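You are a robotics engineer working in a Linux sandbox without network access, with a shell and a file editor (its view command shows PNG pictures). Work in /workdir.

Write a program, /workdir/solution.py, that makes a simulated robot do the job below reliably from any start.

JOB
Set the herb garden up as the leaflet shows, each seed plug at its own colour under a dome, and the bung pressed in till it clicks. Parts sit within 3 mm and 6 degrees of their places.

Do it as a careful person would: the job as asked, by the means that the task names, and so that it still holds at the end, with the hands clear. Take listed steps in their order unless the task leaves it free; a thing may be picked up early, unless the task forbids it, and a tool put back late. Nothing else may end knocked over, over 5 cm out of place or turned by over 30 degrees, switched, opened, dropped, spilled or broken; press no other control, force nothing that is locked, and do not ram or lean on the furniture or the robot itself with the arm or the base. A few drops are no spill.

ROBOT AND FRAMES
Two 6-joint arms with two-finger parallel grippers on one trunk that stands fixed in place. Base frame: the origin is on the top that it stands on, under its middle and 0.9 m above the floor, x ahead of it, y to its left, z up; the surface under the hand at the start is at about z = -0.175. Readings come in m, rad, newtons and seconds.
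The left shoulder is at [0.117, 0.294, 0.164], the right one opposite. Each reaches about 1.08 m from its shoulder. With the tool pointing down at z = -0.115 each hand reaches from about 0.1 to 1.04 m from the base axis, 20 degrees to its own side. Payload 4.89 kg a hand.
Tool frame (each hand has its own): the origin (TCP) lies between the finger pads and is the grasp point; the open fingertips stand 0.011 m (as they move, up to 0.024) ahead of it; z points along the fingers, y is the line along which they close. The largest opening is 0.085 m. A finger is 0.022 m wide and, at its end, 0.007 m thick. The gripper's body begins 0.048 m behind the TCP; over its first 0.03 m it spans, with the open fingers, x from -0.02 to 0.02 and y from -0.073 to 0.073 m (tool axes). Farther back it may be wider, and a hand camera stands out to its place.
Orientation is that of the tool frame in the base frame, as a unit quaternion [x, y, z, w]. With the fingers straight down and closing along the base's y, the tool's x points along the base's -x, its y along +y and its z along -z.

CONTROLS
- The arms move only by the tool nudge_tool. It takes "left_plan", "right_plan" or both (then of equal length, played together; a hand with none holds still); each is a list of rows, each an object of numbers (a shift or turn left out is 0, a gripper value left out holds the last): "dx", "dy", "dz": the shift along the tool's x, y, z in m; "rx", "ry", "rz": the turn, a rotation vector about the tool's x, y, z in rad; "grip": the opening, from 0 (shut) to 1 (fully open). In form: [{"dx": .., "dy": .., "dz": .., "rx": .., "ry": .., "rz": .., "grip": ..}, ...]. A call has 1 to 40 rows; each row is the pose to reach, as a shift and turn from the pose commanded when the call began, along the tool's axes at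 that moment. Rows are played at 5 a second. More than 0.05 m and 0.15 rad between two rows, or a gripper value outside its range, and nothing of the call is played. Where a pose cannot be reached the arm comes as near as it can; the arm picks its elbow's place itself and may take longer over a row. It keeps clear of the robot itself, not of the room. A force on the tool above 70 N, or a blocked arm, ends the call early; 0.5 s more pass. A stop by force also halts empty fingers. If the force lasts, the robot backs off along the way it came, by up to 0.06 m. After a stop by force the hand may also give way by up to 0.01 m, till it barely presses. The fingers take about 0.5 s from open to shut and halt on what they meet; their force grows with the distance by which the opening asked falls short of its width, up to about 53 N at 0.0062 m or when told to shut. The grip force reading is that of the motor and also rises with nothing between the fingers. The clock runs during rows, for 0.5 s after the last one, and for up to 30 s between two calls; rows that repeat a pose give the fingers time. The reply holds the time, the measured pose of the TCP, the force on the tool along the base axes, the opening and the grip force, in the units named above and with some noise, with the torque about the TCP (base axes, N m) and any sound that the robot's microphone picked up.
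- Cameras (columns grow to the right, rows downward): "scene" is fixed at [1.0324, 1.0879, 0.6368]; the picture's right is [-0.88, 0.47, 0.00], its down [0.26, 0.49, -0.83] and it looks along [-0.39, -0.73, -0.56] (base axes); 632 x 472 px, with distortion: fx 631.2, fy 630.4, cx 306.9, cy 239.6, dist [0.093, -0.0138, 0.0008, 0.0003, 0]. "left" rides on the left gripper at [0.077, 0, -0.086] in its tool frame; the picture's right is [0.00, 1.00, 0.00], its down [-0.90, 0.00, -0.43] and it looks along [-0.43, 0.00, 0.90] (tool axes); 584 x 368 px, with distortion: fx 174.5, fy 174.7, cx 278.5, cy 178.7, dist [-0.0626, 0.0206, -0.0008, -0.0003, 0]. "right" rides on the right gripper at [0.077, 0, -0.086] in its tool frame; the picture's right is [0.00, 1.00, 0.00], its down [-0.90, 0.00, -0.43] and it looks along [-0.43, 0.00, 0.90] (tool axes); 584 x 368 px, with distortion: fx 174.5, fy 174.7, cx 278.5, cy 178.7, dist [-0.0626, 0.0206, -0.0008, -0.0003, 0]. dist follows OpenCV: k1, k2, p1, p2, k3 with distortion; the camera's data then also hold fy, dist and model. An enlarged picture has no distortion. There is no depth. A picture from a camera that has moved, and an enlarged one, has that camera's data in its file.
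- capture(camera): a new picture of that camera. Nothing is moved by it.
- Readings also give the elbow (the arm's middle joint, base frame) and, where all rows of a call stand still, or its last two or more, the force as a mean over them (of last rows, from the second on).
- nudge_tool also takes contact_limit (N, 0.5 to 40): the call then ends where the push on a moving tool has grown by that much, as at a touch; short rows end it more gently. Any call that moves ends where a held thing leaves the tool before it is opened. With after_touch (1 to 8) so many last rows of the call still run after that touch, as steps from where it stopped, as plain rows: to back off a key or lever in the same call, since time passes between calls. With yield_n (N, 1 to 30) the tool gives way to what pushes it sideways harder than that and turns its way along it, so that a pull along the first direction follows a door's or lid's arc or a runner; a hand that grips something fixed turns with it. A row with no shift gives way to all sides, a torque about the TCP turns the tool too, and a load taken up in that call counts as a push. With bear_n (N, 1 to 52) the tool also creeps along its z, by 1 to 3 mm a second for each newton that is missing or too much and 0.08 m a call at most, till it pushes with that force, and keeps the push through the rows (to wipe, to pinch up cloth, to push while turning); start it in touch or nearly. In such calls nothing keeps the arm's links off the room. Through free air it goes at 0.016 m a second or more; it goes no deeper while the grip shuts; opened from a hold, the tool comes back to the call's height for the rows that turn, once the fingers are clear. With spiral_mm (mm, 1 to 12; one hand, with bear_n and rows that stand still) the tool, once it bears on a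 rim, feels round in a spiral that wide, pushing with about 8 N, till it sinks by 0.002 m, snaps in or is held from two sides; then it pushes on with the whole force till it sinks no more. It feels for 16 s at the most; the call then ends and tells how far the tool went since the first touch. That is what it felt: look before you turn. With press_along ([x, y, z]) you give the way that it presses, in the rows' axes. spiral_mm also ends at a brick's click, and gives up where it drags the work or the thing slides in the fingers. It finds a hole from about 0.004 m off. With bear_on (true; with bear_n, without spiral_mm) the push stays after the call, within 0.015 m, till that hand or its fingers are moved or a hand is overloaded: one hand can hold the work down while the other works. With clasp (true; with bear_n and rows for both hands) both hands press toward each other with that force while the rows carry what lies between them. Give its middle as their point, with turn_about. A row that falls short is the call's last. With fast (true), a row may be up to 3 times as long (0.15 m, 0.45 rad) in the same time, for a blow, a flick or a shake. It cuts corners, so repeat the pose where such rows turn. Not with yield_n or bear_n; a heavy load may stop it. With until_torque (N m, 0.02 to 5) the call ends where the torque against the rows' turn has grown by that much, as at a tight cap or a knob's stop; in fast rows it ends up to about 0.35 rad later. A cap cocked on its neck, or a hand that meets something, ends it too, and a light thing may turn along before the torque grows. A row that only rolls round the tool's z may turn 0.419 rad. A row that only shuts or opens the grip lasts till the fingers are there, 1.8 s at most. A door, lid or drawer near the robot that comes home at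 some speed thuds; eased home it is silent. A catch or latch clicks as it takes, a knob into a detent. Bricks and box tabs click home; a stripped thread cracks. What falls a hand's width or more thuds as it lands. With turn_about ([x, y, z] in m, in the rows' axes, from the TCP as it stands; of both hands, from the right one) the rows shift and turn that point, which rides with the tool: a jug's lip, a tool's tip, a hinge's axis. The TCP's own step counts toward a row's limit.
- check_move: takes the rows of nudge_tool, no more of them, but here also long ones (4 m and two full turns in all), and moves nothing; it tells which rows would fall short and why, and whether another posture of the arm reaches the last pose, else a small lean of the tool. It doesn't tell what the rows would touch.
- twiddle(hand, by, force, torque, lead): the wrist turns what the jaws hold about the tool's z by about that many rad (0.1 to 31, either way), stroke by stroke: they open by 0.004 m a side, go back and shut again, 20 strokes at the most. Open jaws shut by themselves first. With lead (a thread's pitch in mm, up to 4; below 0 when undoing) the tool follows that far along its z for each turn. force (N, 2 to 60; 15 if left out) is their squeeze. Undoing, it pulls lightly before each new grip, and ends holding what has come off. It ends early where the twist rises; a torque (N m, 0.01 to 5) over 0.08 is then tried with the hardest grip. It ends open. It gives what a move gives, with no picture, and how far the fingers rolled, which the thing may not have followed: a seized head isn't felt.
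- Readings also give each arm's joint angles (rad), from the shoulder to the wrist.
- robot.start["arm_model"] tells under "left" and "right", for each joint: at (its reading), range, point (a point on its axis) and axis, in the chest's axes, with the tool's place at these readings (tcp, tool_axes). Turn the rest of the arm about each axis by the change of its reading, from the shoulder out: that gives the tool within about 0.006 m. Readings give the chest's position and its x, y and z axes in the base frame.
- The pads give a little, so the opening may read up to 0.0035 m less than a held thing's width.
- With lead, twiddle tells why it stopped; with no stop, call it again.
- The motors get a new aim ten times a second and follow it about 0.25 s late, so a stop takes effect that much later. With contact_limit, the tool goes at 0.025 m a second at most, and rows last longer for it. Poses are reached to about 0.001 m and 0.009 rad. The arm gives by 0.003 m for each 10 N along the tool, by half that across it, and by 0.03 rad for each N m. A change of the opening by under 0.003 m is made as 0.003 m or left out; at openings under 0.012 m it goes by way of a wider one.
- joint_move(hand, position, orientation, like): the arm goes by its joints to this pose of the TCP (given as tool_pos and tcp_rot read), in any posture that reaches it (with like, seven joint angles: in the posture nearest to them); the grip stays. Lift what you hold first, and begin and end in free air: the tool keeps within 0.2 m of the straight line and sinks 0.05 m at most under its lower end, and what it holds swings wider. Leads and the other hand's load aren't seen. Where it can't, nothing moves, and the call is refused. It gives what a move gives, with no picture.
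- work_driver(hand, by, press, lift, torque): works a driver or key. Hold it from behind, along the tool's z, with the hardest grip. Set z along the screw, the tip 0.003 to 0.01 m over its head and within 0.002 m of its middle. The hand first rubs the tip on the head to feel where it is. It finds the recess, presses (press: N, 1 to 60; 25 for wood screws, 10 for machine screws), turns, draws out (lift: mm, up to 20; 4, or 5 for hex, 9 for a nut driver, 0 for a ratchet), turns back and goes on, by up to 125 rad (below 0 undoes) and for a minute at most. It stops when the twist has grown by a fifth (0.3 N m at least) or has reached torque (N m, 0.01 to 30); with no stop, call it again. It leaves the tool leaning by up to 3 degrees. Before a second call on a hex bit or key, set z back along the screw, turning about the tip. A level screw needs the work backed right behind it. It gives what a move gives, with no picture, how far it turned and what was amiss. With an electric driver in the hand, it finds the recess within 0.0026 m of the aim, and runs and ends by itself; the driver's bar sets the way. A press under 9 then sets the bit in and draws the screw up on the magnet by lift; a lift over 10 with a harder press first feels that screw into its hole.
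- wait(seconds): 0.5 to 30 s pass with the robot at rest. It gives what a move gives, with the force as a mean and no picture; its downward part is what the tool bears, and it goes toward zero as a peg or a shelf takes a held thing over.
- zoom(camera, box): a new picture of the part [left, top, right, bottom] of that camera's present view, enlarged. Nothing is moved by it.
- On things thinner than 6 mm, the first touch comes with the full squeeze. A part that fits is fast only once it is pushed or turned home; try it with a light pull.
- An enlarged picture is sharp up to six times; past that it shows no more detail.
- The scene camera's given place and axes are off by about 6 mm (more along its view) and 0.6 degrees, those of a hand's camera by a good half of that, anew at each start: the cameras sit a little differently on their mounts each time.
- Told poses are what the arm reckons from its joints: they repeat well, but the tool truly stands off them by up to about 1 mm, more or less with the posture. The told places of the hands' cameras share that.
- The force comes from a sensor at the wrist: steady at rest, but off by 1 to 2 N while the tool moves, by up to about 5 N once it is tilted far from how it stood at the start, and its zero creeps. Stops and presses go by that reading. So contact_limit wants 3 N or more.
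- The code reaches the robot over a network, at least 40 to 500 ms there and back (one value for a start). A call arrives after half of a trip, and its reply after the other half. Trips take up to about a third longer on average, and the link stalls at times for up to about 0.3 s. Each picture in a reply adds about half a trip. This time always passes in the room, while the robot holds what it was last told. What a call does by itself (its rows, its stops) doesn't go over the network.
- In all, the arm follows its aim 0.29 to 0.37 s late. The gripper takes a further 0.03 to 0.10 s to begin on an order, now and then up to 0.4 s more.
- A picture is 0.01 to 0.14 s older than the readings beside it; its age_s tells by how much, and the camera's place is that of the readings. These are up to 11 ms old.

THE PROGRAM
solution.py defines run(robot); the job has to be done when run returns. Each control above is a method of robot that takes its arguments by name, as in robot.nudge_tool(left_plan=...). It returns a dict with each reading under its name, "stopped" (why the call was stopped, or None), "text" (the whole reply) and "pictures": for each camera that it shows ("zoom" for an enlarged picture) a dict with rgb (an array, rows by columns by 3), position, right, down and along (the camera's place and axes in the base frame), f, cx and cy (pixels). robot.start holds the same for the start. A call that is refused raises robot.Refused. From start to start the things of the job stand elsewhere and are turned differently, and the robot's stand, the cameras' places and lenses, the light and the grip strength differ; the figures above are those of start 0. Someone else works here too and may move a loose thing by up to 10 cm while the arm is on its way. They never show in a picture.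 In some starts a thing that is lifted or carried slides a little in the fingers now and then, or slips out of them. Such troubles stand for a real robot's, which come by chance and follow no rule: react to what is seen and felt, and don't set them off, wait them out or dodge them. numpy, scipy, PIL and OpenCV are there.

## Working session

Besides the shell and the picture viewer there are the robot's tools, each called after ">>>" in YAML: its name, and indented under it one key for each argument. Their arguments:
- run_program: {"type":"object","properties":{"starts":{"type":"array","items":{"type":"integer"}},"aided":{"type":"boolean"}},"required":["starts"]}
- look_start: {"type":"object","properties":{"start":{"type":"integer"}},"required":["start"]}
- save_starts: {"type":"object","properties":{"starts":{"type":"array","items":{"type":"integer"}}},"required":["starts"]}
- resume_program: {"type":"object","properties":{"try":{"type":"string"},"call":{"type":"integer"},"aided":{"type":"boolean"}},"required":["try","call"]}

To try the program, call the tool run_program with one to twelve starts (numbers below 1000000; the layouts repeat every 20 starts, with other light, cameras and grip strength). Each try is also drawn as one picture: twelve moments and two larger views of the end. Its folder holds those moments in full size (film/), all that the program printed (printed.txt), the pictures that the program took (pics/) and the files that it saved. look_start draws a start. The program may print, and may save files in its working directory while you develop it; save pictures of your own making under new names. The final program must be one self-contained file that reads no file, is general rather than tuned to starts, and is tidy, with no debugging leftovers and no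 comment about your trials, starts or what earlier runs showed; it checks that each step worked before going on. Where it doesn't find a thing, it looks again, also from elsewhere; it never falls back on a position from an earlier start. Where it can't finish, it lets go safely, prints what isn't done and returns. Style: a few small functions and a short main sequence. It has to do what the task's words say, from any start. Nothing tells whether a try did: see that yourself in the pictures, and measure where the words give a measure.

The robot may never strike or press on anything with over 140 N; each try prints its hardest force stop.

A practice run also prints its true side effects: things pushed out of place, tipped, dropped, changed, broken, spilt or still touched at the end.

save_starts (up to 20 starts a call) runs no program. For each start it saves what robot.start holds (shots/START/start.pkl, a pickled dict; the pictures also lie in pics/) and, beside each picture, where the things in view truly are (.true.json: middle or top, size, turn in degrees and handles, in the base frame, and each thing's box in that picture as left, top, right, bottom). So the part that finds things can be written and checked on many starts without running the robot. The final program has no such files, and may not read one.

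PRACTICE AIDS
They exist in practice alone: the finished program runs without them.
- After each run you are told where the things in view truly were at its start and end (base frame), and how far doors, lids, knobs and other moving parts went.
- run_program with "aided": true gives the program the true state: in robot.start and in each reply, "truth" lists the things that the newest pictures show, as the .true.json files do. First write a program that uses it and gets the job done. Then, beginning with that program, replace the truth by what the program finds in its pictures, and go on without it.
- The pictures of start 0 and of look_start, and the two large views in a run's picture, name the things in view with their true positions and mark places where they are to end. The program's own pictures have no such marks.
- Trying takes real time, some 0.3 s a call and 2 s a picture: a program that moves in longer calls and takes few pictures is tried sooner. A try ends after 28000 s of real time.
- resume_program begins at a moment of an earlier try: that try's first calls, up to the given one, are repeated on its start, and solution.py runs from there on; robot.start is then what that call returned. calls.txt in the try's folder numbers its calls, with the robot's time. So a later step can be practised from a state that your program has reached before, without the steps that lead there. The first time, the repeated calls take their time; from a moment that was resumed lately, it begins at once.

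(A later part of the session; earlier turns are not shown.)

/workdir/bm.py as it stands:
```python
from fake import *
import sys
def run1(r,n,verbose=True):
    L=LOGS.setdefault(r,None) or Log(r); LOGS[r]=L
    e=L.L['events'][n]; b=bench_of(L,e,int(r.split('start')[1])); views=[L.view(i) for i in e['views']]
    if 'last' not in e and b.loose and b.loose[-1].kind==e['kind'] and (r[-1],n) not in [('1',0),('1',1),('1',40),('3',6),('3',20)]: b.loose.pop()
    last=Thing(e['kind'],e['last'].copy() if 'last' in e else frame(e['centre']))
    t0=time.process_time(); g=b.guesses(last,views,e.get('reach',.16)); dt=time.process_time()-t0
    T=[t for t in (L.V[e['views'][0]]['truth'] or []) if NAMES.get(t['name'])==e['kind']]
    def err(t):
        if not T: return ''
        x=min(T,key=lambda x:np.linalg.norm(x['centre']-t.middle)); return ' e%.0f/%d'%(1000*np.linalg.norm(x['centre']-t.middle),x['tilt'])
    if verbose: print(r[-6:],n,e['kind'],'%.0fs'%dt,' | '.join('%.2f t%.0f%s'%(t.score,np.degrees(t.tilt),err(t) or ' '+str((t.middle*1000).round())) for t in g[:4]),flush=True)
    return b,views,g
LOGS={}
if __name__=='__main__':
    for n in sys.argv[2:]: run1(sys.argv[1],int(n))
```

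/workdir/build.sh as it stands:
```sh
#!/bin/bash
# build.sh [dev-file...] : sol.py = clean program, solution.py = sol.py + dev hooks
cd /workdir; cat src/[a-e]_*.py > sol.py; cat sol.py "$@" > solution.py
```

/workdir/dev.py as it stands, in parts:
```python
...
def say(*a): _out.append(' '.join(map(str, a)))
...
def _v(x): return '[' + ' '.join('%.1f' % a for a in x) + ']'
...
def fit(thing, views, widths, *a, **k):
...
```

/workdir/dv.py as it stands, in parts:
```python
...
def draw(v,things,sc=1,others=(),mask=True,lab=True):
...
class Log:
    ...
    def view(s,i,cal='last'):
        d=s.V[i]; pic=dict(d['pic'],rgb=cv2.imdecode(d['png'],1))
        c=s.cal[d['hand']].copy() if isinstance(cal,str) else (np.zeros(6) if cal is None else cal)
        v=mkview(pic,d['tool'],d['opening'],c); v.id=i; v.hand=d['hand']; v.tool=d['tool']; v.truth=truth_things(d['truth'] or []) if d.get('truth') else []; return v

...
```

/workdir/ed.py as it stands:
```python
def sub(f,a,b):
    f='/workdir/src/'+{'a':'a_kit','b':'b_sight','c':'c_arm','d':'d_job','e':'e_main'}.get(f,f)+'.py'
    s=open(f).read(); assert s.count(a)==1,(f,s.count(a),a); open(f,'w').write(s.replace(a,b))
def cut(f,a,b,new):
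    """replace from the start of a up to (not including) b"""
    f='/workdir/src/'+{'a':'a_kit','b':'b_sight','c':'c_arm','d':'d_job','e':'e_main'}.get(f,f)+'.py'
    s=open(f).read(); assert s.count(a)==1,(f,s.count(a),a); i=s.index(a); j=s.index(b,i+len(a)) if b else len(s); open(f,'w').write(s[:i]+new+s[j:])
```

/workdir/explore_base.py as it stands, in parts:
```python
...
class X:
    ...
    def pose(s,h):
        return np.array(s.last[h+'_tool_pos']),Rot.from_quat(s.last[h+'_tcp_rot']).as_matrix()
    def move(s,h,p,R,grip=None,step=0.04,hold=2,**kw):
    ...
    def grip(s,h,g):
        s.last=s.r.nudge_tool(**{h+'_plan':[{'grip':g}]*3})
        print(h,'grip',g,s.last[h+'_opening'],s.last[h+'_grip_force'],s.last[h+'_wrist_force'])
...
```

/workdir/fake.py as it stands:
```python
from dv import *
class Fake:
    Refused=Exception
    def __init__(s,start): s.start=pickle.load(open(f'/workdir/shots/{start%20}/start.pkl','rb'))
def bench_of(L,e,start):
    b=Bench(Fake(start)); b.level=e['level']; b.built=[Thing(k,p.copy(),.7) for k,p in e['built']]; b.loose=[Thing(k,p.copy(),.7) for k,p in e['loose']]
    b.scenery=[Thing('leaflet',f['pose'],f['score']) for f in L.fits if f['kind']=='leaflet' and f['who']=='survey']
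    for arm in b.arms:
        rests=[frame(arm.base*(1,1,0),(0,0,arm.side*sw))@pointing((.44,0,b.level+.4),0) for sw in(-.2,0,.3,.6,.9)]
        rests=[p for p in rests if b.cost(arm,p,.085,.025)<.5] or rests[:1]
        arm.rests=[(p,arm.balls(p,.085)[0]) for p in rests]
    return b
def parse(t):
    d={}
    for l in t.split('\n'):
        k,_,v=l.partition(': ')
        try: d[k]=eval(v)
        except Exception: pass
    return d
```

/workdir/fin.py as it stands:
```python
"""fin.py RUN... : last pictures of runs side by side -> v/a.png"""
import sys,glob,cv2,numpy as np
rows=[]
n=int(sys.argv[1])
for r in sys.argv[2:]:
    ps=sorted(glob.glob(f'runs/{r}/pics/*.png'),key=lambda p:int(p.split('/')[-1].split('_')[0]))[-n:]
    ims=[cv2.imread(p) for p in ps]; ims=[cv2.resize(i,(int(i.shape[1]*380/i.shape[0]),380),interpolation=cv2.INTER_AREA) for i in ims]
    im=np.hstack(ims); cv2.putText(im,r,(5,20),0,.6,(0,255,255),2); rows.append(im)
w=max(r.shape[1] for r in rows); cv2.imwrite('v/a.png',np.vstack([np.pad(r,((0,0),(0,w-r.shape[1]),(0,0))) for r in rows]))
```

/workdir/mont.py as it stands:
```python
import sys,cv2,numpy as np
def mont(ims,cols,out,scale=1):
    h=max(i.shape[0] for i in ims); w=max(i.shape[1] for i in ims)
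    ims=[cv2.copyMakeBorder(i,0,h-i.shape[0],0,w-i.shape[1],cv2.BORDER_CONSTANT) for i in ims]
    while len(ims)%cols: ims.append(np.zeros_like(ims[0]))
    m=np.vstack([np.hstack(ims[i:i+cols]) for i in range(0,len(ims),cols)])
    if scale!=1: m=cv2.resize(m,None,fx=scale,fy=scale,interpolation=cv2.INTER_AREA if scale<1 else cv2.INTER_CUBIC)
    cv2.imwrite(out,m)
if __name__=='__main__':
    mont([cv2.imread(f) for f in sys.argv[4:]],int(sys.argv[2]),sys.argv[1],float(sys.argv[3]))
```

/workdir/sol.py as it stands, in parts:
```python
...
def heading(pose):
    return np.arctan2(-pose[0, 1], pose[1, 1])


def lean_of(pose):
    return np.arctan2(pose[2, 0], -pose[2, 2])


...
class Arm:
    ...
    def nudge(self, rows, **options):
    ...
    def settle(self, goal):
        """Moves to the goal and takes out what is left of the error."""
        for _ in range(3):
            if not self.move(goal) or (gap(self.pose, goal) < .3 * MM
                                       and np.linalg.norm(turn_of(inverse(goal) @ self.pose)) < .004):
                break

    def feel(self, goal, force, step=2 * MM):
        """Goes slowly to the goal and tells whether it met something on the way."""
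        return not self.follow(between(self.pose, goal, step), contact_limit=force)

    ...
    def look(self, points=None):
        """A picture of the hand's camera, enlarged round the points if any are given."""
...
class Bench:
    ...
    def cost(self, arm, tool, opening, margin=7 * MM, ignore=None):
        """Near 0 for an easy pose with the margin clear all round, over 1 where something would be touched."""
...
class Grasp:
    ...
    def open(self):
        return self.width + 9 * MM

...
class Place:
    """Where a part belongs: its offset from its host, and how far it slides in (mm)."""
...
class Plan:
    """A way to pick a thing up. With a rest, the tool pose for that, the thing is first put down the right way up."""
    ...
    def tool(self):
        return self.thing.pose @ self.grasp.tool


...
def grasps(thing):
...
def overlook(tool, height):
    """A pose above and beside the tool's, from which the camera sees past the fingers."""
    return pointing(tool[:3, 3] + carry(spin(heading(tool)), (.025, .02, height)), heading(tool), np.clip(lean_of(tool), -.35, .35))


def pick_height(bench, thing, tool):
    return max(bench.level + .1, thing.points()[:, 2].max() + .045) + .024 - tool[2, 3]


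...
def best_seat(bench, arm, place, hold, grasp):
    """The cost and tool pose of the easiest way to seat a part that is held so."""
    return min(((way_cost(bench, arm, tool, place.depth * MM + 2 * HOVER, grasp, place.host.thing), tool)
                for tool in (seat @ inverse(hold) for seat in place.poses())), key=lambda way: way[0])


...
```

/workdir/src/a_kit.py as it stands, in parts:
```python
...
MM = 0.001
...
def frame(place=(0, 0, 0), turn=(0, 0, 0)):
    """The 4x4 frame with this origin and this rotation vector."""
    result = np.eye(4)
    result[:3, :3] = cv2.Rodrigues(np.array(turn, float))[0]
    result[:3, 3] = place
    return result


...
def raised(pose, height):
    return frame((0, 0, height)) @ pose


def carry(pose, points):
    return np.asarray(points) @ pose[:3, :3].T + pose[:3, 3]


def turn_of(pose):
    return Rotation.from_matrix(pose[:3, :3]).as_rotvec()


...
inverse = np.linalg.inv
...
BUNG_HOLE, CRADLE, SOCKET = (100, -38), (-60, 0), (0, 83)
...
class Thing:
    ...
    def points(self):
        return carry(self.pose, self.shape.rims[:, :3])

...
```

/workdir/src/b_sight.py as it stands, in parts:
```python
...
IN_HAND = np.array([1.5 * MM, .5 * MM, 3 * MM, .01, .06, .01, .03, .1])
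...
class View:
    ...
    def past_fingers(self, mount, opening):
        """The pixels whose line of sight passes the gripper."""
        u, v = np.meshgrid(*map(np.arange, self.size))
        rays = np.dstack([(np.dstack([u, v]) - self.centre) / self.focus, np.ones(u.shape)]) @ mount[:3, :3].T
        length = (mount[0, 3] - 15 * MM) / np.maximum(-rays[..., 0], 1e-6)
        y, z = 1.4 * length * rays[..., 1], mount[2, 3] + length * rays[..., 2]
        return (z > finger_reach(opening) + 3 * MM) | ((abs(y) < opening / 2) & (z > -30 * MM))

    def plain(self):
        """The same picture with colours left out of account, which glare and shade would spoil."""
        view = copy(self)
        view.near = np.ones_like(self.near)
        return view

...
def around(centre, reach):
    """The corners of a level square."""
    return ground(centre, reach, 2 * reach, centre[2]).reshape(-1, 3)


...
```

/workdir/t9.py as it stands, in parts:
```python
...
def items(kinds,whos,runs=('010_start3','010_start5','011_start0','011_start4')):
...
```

```bash
cd /workdir && cat > t14.py <<'E'
from bm import *
L=Log('018_start11'); e=L.L['events'][1]; b=bench_of(L,e,11)
print([ (t.kind,(t.middle*1000).round()) for t in b.loose], [(t.kind,t.pose.round(2)) for t in b.scenery])
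pump=Thing('pump',frame((.2063,.3084,.004)),.7); b.loose.append(pump)
tank=Place('tank',None,(0,0,0),0,b.built[0]); place=Place('pump',tank,(*CRADLE,12),10)
for arm in b.arms:
    print(arm.name,arm.base,len(arm.rests),[(p[:3,3]*1000).round() for p,_ in arm.rests])
    rows=[]
    for g in grasps(pump):
        p=Plan(0,arm,pump,g); h=pick_height(b,pump,p.tool)
        c=[b.cost(arm,q,g.open,ignore=pump) for q in (p.tool,raised(p.tool,h),overlook(p.tool,h))]
        rows.append((max(c),np.degrees(heading(p.tool)).round(),np.degrees(lean_of(p.tool)).round(),np.round(c,2),g))
    rows.sort(key=lambda r:r[0])
    for r in rows[:4]: print('  ',r[:4],'seat',round(best_seat(b,arm,place,inverse(r[4].tool),r[4])[0],2))
E
python t14.py; python - <<'E'
import pickle,numpy as np
s=pickle.load(open('/workdir/shots/11/start.pkl','rb'))
for k,v in s['arm_model']['left'].items(): print(k,v)
E
```

```text
[('deck', array([414., 401.,  14.])), ('dome', array([ 225., -109.,   18.])), ('post', array([593.,  97.,  78.])), ('post', array([270., 306.,  77.])), ('lamp', array([290., 440.,  17.])), ('yellow', array([ 446., -172.,   31.])), ('cup', array([ 448., -108.,   25.])), ('cup', array([ 299., -109.,   25.])), ('cup', array([ 447., -237.,   25.])), ('cup', array([ 373., -301.,   25.])), ('cup', array([ 373., -172.,   24.])), ('dome', array([ 299., -237.,   20.])), ('dome', array([ 374., -109.,   20.])), ('dome', array([ 226., -300.,   20.])), ('dome', array([ 447., -300.,   21.])), ('green', array([ 373., -237.,   31.])), ('red', array([ 303., -297.,   32.])), ('blue', array([ 271., -181.,   31.]))] [('leaflet', array([[ 0.  ,  0.51, -0.86,  0.5 ],
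       [-1.  ,  0.  , -0.  , -0.1 ],
       [ 0.  ,  0.86,  0.51,  0.  ],
       [ 0.  ,  0.  ,  0.  ,  1.  ]]))]
left [0.0601 0.4201 0.164 ] 3 [array([491., 333., 401.]), array([500., 420., 401.]), array([480., 550., 401.])]
   (np.float64(3.442302688789976), np.float64(-45.0), np.float64(20.0), array([3.44, 0.55, 1.69])) seat 0.0
   (np.float64(3.844315381988922), np.float64(-30.0), np.float64(20.0), array([3.84, 0.01, 0.34])) seat 0.0
   (np.float64(3.9393922906793097), np.float64(150.0), np.float64(-20.0), array([3.94, 0.1 , 0.11])) seat 0.0
   (np.float64(4.9133295336312335), np.float64(-15.0), np.float64(20.0), array([4.91, 0.  , 0.1 ])) seat 0.0
right [ 0.0601 -0.4199  0.164 ] 5 [array([ 491., -332.,  401.]), array([ 500., -420.,  401.]), array([ 480., -550.,  401.]), array([ 423., -668.,  401.]), array([ 334., -765.,  401.])]
   (np.float64(3.4166929544834583), np.float64(-150.0), np.float64(-20.0), array([3.42, 0.07, 2.03])) seat 0.01
   (np.float64(3.9902891846604245), np.float64(-150.0), np.float64(-10.0), array([3.99, 1.92, 3.34])) seat 0.01
   (np.float64(4.18553147208056), np.float64(-165.0), np.float64(-10.0), array([4.19, 1.21, 4.  ])) seat 0.01
   (np.float64(4.278682831939028), np.float64(-135.0), np.float64(-10.0), array([4.28, 2.9 , 3.71])) seat 0.01
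at [0.43982, 0.05079, 0.0, 1.52908, 1.58197, 1.57062, 0.44052]
range [[-2.96706, 2.96706], [-1.65806, 1.95477], [0.0, 0.0], [0.03491, 2.86234], [-1.15192, 4.76475], [-2.96706, 2.96706], [-3.05433, 3.05433]]
point [[0.06, 0.42, 0.0], [0.0012, 0.2951, 0.0], [0.0012, 0.2951, 0.0], [0.0766, 0.4045, 0.4245], [0.4312, 0.2375, 0.4209], [0.3771, 0.1226, 0.4209], [0.4678, 0.08, 0.3211]]
axis [[0.0, 0.0, -1.0], [0.4258, 0.9048, 0.0], [0.0, 0.0, 0.0], [0.4258, 0.9048, 0.0], [-0.4258, -0.9048, 0.0], [0.9048, -0.4258, 0.0021], [-0.0019, 0.001, 1.0]]
slides [False, False, False, False, False, False, False]
tcp [0.4681, 0.0798, 0.1791]
tool_axes [[-1.0, -0.0006, -0.0019], [-0.0006, 1.0, -0.0011], [0.0019, -0.001, -1.0]]
```

View /workdir/runs/018_start11/film.png

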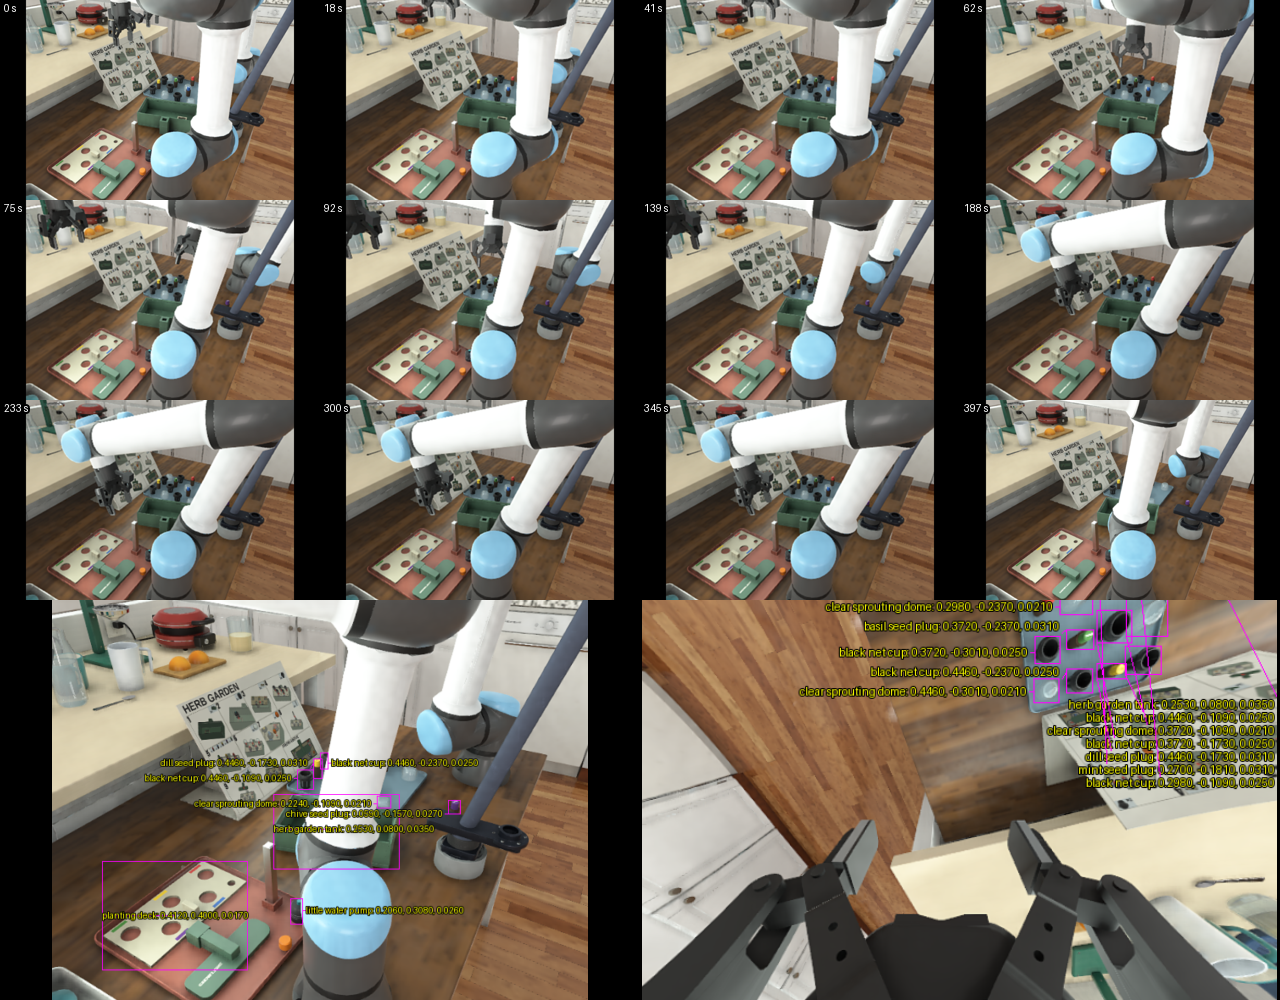

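```bash
cd /workdir && cat > exp.py <<'E'

_steps = steps
def steps(bench):
    for place in _steps(bench):
        if place.kind in ('deck', 'post', 'lamp'): yield place
_ease = ease_in
def ease_in(bench, arm, place, tool):
    A = bench.built[0].pose[1, 3] < -.03
    def rel(): return _v(carry(inverse(tool), arm.pose[:3, 3]) * (1000, 1000, -1000)) + ' rot ' + _v(np.degrees(turn_of(inverse(tool) @ arm.pose))) + ' T ' + str(arm.readings[arm.name + '_wrist_torque']) + ' F ' + _v(arm.force)
    if place.kind == 'post' and A:
        for dx, dy in ((1, 0), (-1, 0), (2, 0), (-2, 0), (0, 2), (0, -2), (3, 0), (-3, 0), (0, 3), (0, -3), (4.5, 0), (-4.5, 0)):
            t = tool @ frame((dx * MM, dy * MM, 0)); arm.settle(raised(t, .029)); s = ''
            for f in (5, 14):
                hit = arm.feel(raised(t, .012), f); s += ' | %d N: %s' % (f, rel().split(' rot')[0])
                if not hit: break
            arm.settle(raised(t, .029))
            p = Thing('post', arm.pose @ arm.hold); v = arm.look(np.vstack([p.points(), around(p.pose[:3, 3], .045)])); q = p.pose
            fit(p, [v.plain()], (8, 4, 2, 1, .6, .4), IN_HAND, pivot=arm.pose @ frame((0, 0, .015)))
            say('EXP', dx, dy, s, 'slid', _v((inverse(arm.pose) @ p.pose - arm.hold)[:3, 3] * 1000))
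    if place.kind == 'lamp':
        part = tool @ arm.hold
        t = part @ frame(turn=(.09, 0, 0)) @ inverse(arm.hold)
        arm.settle(raised(t, .026)); say('EXP above', rel()); arm.feel(raised(t, -.004), 5); say('EXP jam', rel())
        if A:
            for k in range(3):
                r = arm.nudge([{}] * 10, bear_n=12, yield_n=2); say('EXP yield', rel(), r['stopped'])
            return True
        lamp, arm.held = arm.held, None
        arm.grip(arm.grasp.open); top = raised(tool, .024); arm.move(raised(top, .03)); arm.grip(0)
        arm.look(); arm.feel(raised(top, -.008), 5); say('EXP top', rel()); arm.feel(raised(top, -.008), 25); say('EXP pressed', rel())
        arm.move(raised(top, .01)); arm.grip(arm.grasp.open); arm.move(tool); arm.grip(arm.grasp.shut); arm.held = lamp
        return True
    return _ease(bench, arm, place, tool)
E
python - <<'E'
from ed import *
sub('b',"(abs(y) < opening / 2) & (z > -30 * MM)","(abs(y) < opening / 2) & (z > -44 * MM)")
E
./build.sh dev.py exp.py; python -c "import solution"
```

```text
(no output)
```

>>> run_program:
  starts: [5,17]
  aided: true

```text
start 5: the program ran to its end; ended at 576 s after 264 calls; force stops 0; side effects: none; picture: runs/019_start5/film.png
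truly, at the start (base frame, m): herb garden tank middle [0.588, -0.048, -0.14], turned -10.0 degrees; little water pump middle [0.618, -0.21, -0.149], turned 93.0 degrees; planting deck middle [0.421, -0.32, -0.158], turned 93.0 degrees; black net cup middle [0.404, 0.209, -0.15], turned 90.0 degrees; basil seed plug middle [0.478, 0.337, -0.144], turned 90.0 degrees; clear sprouting dome middle [0.404, 0.401, -0.154], turned 90.0 degrees; black net cup middle [0.404, 0.337, -0.15], turned 90.0 degrees; chive seed plug middle [0.846, 0.254, -0.148], turned 43.0 degrees; clear sprouting dome middle [0.478, 0.209, -0.154], turned 90.0 degrees; black net cup middle [0.478, 0.273, -0.15], turned 90.0 degrees; dill seed plug middle [0.404, 0.273, -0.144], turned 90.0 degrees; clear sprouting dome middle [0.552, 0.337, -0.154], turned 90.0 degrees; black net cup middle [0.478, 0.401, -0.15], turned 90.0 degrees; mint seed plug middle [0.601, 0.285, -0.144], turned -51.0 degrees; clear sprouting dome middle [0.626, 0.209, -0.154], turned 90.0 degrees; black net cup middle [0.552, 0.209, -0.15], turned 90.0 degrees
truly, at the end (base frame, m): herb garden tank middle [0.588, -0.048, -0.14], turned -10.0 degrees; little water pump middle [0.618, -0.21, -0.149], turned 93.0 degrees; planting deck middle [0.585, -0.064, -0.1], turned -10.0 degrees; black net cup middle [0.404, 0.209, -0.15], turned 90.0 degrees; basil seed plug middle [0.478, 0.337, -0.144], turned 90.0 degrees; clear sprouting dome middle [0.404, 0.401, -0.154], turned 90.0 degrees; black net cup middle [0.404, 0.337, -0.15], turned 90.0 degrees; chive seed plug middle [0.846, 0.254, -0.148], turned 43.0 degrees; clear sprouting dome middle [0.478, 0.209, -0.154], turned 90.0 degrees; black net cup middle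 [0.478, 0.273, -0.15], turned 90.0 degrees; dill seed plug middle [0.404, 0.273, -0.144], turned 90.0 degrees; clear sprouting dome middle [0.552, 0.337, -0.154], turned 90.0 degrees; black net cup middle [0.478, 0.401, -0.15], turned 90.0 degrees; mint seed plug middle [0.601, 0.285, -0.144], turned -51.0 degrees; clear sprouting dome middle [0.626, 0.209, -0.154], turned 90.0 degrees; black net cup middle [0.552, 0.209, -0.15], turned 90.0 degrees
real 1002 s cpu 118 s

start 17: the program ran to its end; ended at 443 s after 176 calls; force stops 0; side effects: none; picture: runs/019_start17/film.png
truly, at the start (base frame, m): herb garden tank middle [0.571, 0.154, -0.14], turned -72.0 degrees; little water pump middle [0.637, -0.044, -0.149], turned 90.0 degrees; planting deck middle [0.435, -0.146, -0.158], turned 90.0 degrees; black net cup middle [0.404, 0.359, -0.15], turned 90.0 degrees; basil seed plug middle [0.478, 0.487, -0.144], turned 90.0 degrees; clear sprouting dome middle [0.404, 0.551, -0.154], turned 90.0 degrees; black net cup middle [0.404, 0.487, -0.15], turned 90.0 degrees; chive seed plug middle [0.717, 0.468, -0.148], turned -153.0 degrees; clear sprouting dome middle [0.478, 0.359, -0.154], turned 90.0 degrees; black net cup middle [0.478, 0.423, -0.15], turned 90.0 degrees; dill seed plug middle [0.404, 0.423, -0.144], turned 90.0 degrees; clear sprouting dome middle [0.552, 0.487, -0.154], turned 90.0 degrees; black net cup middle [0.478, 0.551, -0.15], turned 90.0 degrees; mint seed plug middle [0.56, 0.411, -0.144], turned -93.0 degrees; clear sprouting dome middle [0.626, 0.359, -0.154], turned 90.0 degrees; black net cup middle [0.552, 0.359, -0.15], turned 90.0 degrees
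truly, at the end (base frame, m): herb garden tank middle [0.571, 0.154, -0.14], turned -72.0 degrees; little water pump middle [0.637, -0.044, -0.149], turned 90.0 degrees; planting deck middle [0.555, 0.148, -0.1], turned -72.0 degrees; black net cup middle [0.404, 0.359, -0.15], turned 90.0 degrees; basil seed plug middle [0.478, 0.487, -0.144], turned 90.0 degrees; clear sprouting dome middle [0.404, 0.551, -0.154], turned 90.0 degrees; black net cup middle [0.404, 0.487, -0.15], turned 90.0 degrees; chive seed plug middle [0.717, 0.468, -0.148], turned -153.0 degrees; clear sprouting dome middle [0.478, 0.359, -0.154], turned 90.0 degrees; black net cup middle [0.478, 0.423, -0.15], turned 90.0 degrees; dill seed plug middle [0.404, 0.423, -0.144], turned 90.0 degrees; clear sprouting dome middle [0.552, 0.487, -0.154], turned 90.0 degrees; black net cup middle [0.478, 0.551, -0.15], turned 90.0 degrees; mint seed plug middle [0.56, 0.411, -0.144], turned -93.0 degrees; clear sprouting dome middle [0.626, 0.359, -0.154], turned 90.0 degrees; black net cup middle [0.552, 0.359, -0.15], turned 90.0 degrees
real 702 s cpu 119 s
```

```bash
cd /workdir; for r in 019_start5 019_start17; do echo "## $r"; grep -E "EXP|measure (post|lamp)|sits|yield" runs/$r/dev.txt | cut -c1-210; done; python fin.py 1 019_start5 019_start17
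```

```text
## 019_start5
  fit sits_right deck [18] (585.2 -64.1 -113.1) y-10 t0.2 s0.83 moved [0.6 0.2 0.1] [0.2 0.0 -0.2] 
  fit sits_right deck [18] (585.2 -64.0 -113.2) y-10 t0.0 s0.83 moved [0.0 0.0 0.0] [0.0 0.0 -0.2] 
  sits deck True in tank (0.0 -0.0 62.0) y-0 t0.0
  fit measure post [21] (599.7 18.0 -78.5) y-9 t0.2 s0.75 moved [0.3 0.1 1.3] [-0.1 0.0 0.0] 
EXP 1 0  | 5 N: [0.8 -0.7 12.6] slid [-1.7 0.6 0.3]
EXP -1 0  | 5 N: [-1.2 -0.1 22.2] | 14 N: [-1.3 0.4 21.8] slid [0.0 0.3 -0.3]
EXP 2 0  | 5 N: [1.0 -0.0 22.4] | 14 N: [2.4 -0.4 12.6] slid [-2.7 -0.0 -0.1]
EXP -2 0  | 5 N: [-2.9 0.0 25.5] | 14 N: [-2.1 0.3 25.4] slid [-2.3 0.4 0.4]
EXP 0 2  | 5 N: [-0.1 1.3 23.2] | 14 N: [0.4 1.7 12.5] slid [-1.5 -0.1 -0.0]
EXP 0 -2  | 5 N: [0.5 -1.1 22.1] | 14 N: [0.4 -1.3 13.4] slid [-0.7 0.7 0.6]
EXP 3 0  | 5 N: [1.8 -0.2 22.2] | 14 N: [3.2 -0.6 12.8] slid [-3.2 0.3 0.2]
EXP -3 0  | 5 N: [-3.0 0.2 25.4] | 14 N: [-3.3 0.6 25.4] slid [-3.4 0.1 -0.1]
EXP 0 3  | 5 N: [0.1 2.3 23.7] | 14 N: [0.1 2.8 12.2] slid [0.2 -0.3 0.4]
EXP 0 -3  | 5 N: [-0.2 -1.9 22.4] | 14 N: [0.1 -2.6 11.9] slid [0.5 0.4 0.5]
EXP 4.5 0  | 5 N: [4.3 0.4 25.3] | 14 N: [3.9 0.4 25.2] slid [-0.1 0.2 0.5]
EXP -4.5 0  | 5 N: [-3.9 0.5 24.1] | 14 N: [-4.1 -0.7 12.6] slid [2.9 0.2 -0.3]
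  fit sits_right post [34] (599.5 17.2 -129.8) y-10 t0.4 s0.68 moved [0.6 -0.5 0.4] [-0.2 -0.3 -0.5] 
  fit sits_right post [34] (598.9 17.7 -130.2) y-10 t0.0 s0.66 moved [-0.6 0.5 0.0] [0.0 0.0 -0.5] 
  sits post True in tank (-0.0 83.0 45.0) y-0 t0.0
  fit measure lamp [36] (599.4 17.1 39.0) y-10 t1.8 s0.54 moved [0.1 -0.4 0.3] [-1.4 0.0 0.0] 
  fit measure post [36] (599.0 17.7 -130.2) y-10 t0.1 s0.74 moved [-0.2 -0.0 0.0] [-0.0 0.0 0.0] 
EXP above [-2.7 -0.2 25.4] rot [0.1 5.2 -0.1] T [0.02, 0.07, 0.0] F [0.5 0.3 -1.3]
EXP jam [-2.5 0.2 8.5] rot [-0.0 5.1 -0.1] T [0.02, 0.06, 0.0] F [0.1 -0.2 0.0]
  #213 t441 right bear_n=12 yield_n=2 [599.0 15.2 30.5] F [0.1 -1.3 9.5] open 29.9 42.2  
EXP yield [-1.7 0.7 7.4] rot [0.2 4.1 -0.3] T [-0.05, 0.14, 0.05] F [0.1 -1.3 9.5] None
  #214 t444 right bear_n=12 yield_n=2 [598.6 15.4 29.2] F [0.3 -2.4 9.6] open 29.9 42.4  
EXP yield [-1.6 0.3 6.1] rot [-0.1 3.4 -0.3] T [-0.15, 0.15, 0.03] F [0.3 -2.4 9.6] None
  #215 t446 right bear_n=12 yield_n=2 [598.9 15.4 28.7] F [0.0 -3.0 9.7] open 29.9 41.9  
EXP yield [-1.6 0.5 5.6] rot [-0.1 3.2 -0.3] T [-0.26, 0.15, 0.03] F [0.0 -3.0 9.7] None
  fit sits_right lamp [37] (598.1 17.0 -4.1) y-10 t1.1 s0.40 moved [-1.0 -0.7 1.1] [0.7 0.8 0.3] 
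  sits lamp False in tank (-1.0 82.2 171.1) y-0 t1.1
  fit measure lamp [43] (599.6 17.3 39.4) y-10 t0.3 s0.72 moved [-0.1 -0.3 -0.7] [0.2 0.1 0.2] 
  fit measure lamp [45] (598.4 17.0 39.8) y-10 t0.4 s0.74 moved [-0.1 0.2 0.2] [0.5 0.1 -0.1] 
EXP above [4.0 -0.1 26.3] rot [0.3 -5.0 0.2] T [0.05, 0.07, 0.0] F [0.5 0.1 -1.7]
EXP jam [2.3 -0.2 4.7] rot [0.2 -5.1 -0.3] T [0.06, 0.1, 0.0] F [0.6 0.1 -1.2]
  #253 t552 right bear_n=12 yield_n=2 [599.5 15.9 23.7] F [-0.2 -1.4 11.2] open 29.9 43.6  
EXP yield [1.3 -0.8 0.3] rot [-0.3 -4.2 -0.3] T [-0.16, 0.28, 0.0] F [-0.2 -1.4 11.2] None
  #254 t554 right bear_n=12 yield_n=2 [599.5 15.9 23.7] F [-0.4 -1.4 11.2] open 29.9 44.0  
EXP yield [1.3 -0.8 0.3] rot [-0.2 -4.1 -0.3] T [-0.17, 0.21, 0.0] F [-0.4 -1.4 11.2] None
  #255 t557 right bear_n=12 yield_n=2 [599.5 15.9 23.7] F [-0.6 -1.2 10.9] open 29.9 43.9  
EXP yield [1.3 -0.8 0.3] rot [-0.2 -4.1 -0.3] T [-0.2, 0.19, 0.0] F [-0.6 -1.2 10.9] None
  fit sits_right lamp [46] (598.2 14.7 -6.3) y-10 t2.1 s0.53 moved [-0.3 -2.7 -1.1] [1.8 1.2 0.0] 
  fit sits_right lamp [46] (598.1 13.3 -5.2) y-10 t0.1 s0.53 moved [-0.1 -1.4 0.0] [-0.0 -0.0 0.0] 
  sits lamp True in tank (0.4 79.1 170.0) y-1 t0.1
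## 019_start17
  fit sits_right deck [18] (553.7 148.6 -113.1) y-72 t0.3 s0.83 moved [-0.8 0.2 0.1] [-0.0 -0.3 0.0] 
  fit sits_right deck [18] (553.7 148.4 -113.2) y-72 t0.0 s0.83 moved [0.0 -0.2 0.0] [0.0 0.0 0.1] 
  sits deck True in tank (-0.0 0.0 62.0) y0 t0.0
  fit measure post [21] (631.9 172.2 -81.3) y108 t0.8 s0.72 moved [-0.3 -0.6 0.4] [0.6 0.2 0.0] 
  fit sits_right post [22] (633.1 174.7 -129.8) y-72 t0.0 s0.76 moved [-0.0 1.1 0.4] [-0.0 0.0 -0.3] 
  fit sits_right post [22] (633.3 174.7 -130.2) y-72 t0.0 s0.76 moved [0.2 0.0 0.0] [0.0 0.0 -0.1] 
  sits post True in tank (-1.0 83.5 45.0) y-0 t0.0
  fit measure lamp [24] (632.2 175.4 40.1) y-72 t0.1 s0.52 moved [-0.3 0.2 1.0] [0.1 -0.0 -0.2] 
  fit measure post [24] (632.7 174.5 -130.2) y-72 t0.4 s0.69 moved [-0.1 -0.1 0.0] [0.3 -0.2 -0.0] 
EXP above [-2.5 0.1 25.5] rot [0.1 5.3 0.3] T [0.03, 0.0, 0.01] F [0.3 -0.1 -1.2]
EXP jam [-2.9 -0.8 6.0] rot [-0.2 4.8 0.3] T [-0.04, 0.05, 0.01] F [0.0 0.1 -1.9]
EXP top [0.8 0.3 24.3] rot [-0.1 0.0 -0.1] T [0.02, -0.01, 0.01] F [0.0 -0.2 2.5]
EXP pressed [0.7 -0.1 23.0] rot [0.1 0.5 -0.1] T [0.03, -0.17, 0.02] F [1.5 0.2 15.0]
  fit sits_right lamp [26] (634.3 176.8 -5.7) y-72 t0.8 s0.39 moved [2.0 2.2 -0.5] [0.1 0.9 -0.1] 
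  sits lamp False in tank (-2.9 85.4 169.5) y-0 t0.8
  fit measure lamp [32] (631.8 174.1 38.6) y-72 t0.6 s0.70 moved [-0.7 -0.4 -1.3] [-0.9 0.1 0.0] 
  fit measure lamp [34] (631.5 175.0 39.7) y-72 t0.7 s0.69 moved [-0.3 0.2 -0.5] [0.4 0.0 0.0] 
EXP above [2.8 -0.2 25.6] rot [0.0 -5.6 0.2] T [0.04, -0.04, 0.01] F [0.2 -0.1 -0.9]
EXP jam [2.8 -0.2 6.1] rot [-0.2 -5.0 -0.3] T [-0.01, 0.03, 0.02] F [-0.3 0.1 -0.1]
EXP top [-1.6 -0.7 21.7] rot [0.3 0.2 -0.4] T [0.04, 0.04, 0.01] F [0.2 -0.1 3.1]
EXP pressed [-0.5 -0.2 20.6] rot [-0.3 -0.4 0.1] T [0.02, -0.09, 0.04] F [1.5 0.5 11.0]
  fit sits_right lamp [36] (629.1 174.3 -6.5) y-72 t3.9 s0.68 moved [-3.9 0.2 -1.3] [3.6 -0.1 0.3] 
  fit sits_right lamp [36] (628.4 173.9 -5.2) y-72 t0.4 s0.54 moved [-0.7 -0.4 0.0] [-0.0 -0.0 -0.1] 
  sits lamp True in tank (-2.7 78.8 170.0) y-0 t0.4
```

View /workdir/v/a.png

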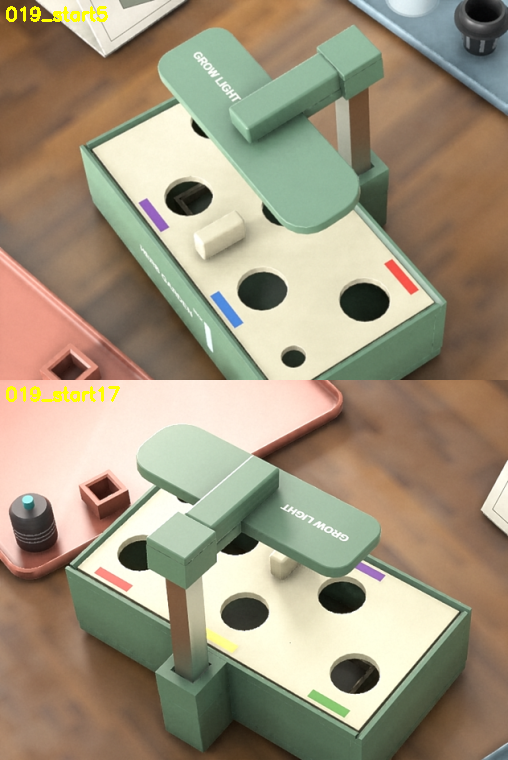

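```bash
cd /workdir && ./build.sh; echo "no touch:"; for r in 015_start0 015_start2 016_start1 016_start3 017_start1 018_start17; do awk -v r=$r '/^==/{k=$2} /contact_limit=5/ && !/touch/{print r,k,$0}' runs/$r/dev.txt | cut -c1-120; done; echo "eased offsets z:"; grep -h "eased" runs/01[5-8]*/dev.txt | awk '$3=="True"{gsub(/\]/,"",$7); a[$2]=a[$2]" "$7} END{for(k in a) print k,a[k]}'; echo "first sits score:"; for r in runs/01[5-8]*; do awk '/fit sits_right/{if(!p){for(i=1;i<=NF;i++) if($i~/^s[01]\./) print $3,$i}; p=1; next} {p=0}' $r/dev.txt; done | awk '{a[$1]=a[$1]" "substr($2,3)} END{for(k in a) print k,a[k]}'
cat > t15.py <<'E'
from dv import *
ims=[]
for r,idx in (('018_start17',(79,81,83,89)),('019_start5',(36,)),('019_start17',(24,)),('015_start2',(86,))):
  L=Log(r)
  for i in idx:
    f=[f for f in L.fits if f['views']==[i] and f['kind']=='lamp'][0]; v=L.view(i); t=Thing('lamp',f['first'].copy())
    fit(t,[v.plain()],(8,4,2,1,.6,.4),IN_HAND,pivot=v.tool@frame((0,0,.015))); d=inverse(f['first'])@t.pose
    print(r,i,round(t.score,2),(d[:3,3]*1000).round(1),np.degrees(turn_of(d)).round(1))
    im=draw(v,[t],2.4,lab=False); ims.append(im[250:,470:900])
mont(ims[:4],4,'v/a.png',.9)
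E
python t15.py
```

```text
no touch:
015_start0 pump   #58 t166 right contact_limit=5 [522.9 -14.5 -123.4] F [0.9 1.2 4.7] open 32.0 29.0  
018_start17 lamp   #550 t1295 right contact_limit=5 [634.4 176.1 20.0] F [0.4 -0.5 -1.1] open 30.0 47.4  
018_start17 lamp   #588 t1409 left contact_limit=5 [632.4 175.0 18.0] F [-0.4 -0.2 -0.3] open 30.0 42.6  
018_start17 lamp   #623 t1513 left contact_limit=5 [633.3 174.5 19.7] F [-0.9 -0.2 -0.4] open 30.0 47.3  
018_start17 lamp   #675 t1669 left contact_limit=5 [632.7 174.8 19.1] F [-1.0 -0.2 -0.4] open 30.0 46.9  
eased offsets z:
bung  0.3 -1.5 0.4
purple  0.4 1.5 1.5 1.2
red  -0.7 0.9 0.4 0.1 -0.3
yellow  -0.4 0.7 1.2 1.3 0.6
pump  -1.3 -1.1 1.9 -0.1 -1.3
deck  -0.3 -0.4 -0.3 0.9 0.3 -0.0 1.2
cup  0.1 0.3 -0.6 0.8 0.1 -0.2 -0.1 -0.3 0.2 0.6 1.0 0.0 0.2 -0.2 -0.6 0.8 -0.8 0.6 1.0 0.8 0.5 0.8 0.8
lamp  -0.5 0.0 0.9 -0.6 -4.1 -4.6 -4.3 -3.9
dome  -1.4 -0.8 -1.4 -1.0 -1.3 -1.1 -0.6 -0.3 -0.7 -0.8 -0.7 -0.8 -1.2 -0.7 -0.5 -0.6 -0.4 -0.5 -0.2 -0.9 -0.8 -0.3
post  -0.1 0.3 0.2 1.1 0.7 -0.2
blue  0.3 0.2 0.7 0.8
green  -0.4 0.4 0.4 -0.6
first sits score:
bung  .77 .76 .75
purple  .77 .82 .80 .80
red  .76 .78 .78 .79 .80
yellow  .79 .80 .82 .82 .81
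pump  .62 .69 .72 .71 .70
deck  .81 .83 .83 .83 .83 .83 .83
cup  .80 .79 .79 .79 .80 .78 .79 .78 .77 .78 .75 .80 .78 .77 .81 .80 .78 .78 .80 .80 .80 .78 .83
lamp  .49 .54 .44 .56 .08 .13 .08 .01
dome  .76 .71 .74 .67 .69 .75 .74 .75 .75 .75 .76 .75 .75 .76 .76 .75 .78 .78 .77 .76 .80 .77
post  .68 .68 .57 .74 .68 .75
blue  .80 .79 .82 .81
green  .76 .80 .78 .78
018_start17 79 0.35 [ 0.1  0.7 -1.6] [0.7 0.  0.1]
018_start17 81 0.38 [-0.4 -0.4 -0.3] [-2.  -0.  -0.2]
018_start17 83 0.33 [-0.2  0.  -0. ] [-0.3 -0.   0. ]
018_start17 89 0.45 [-0.2 -0.   0.6] [ 1.5 -0.  -0.3]
019_start5 36 0.54 [ 0.2 -0.4  0.3] [-1.4  0.   0. ]
019_start17 24 0.52 [-0.3 -0.2  1. ] [ 0.1 -0.  -0.2]
015_start2 86 0.46 [-0.3 -0.5 -0.2] [-1.1 -0.1 -0.3]
```

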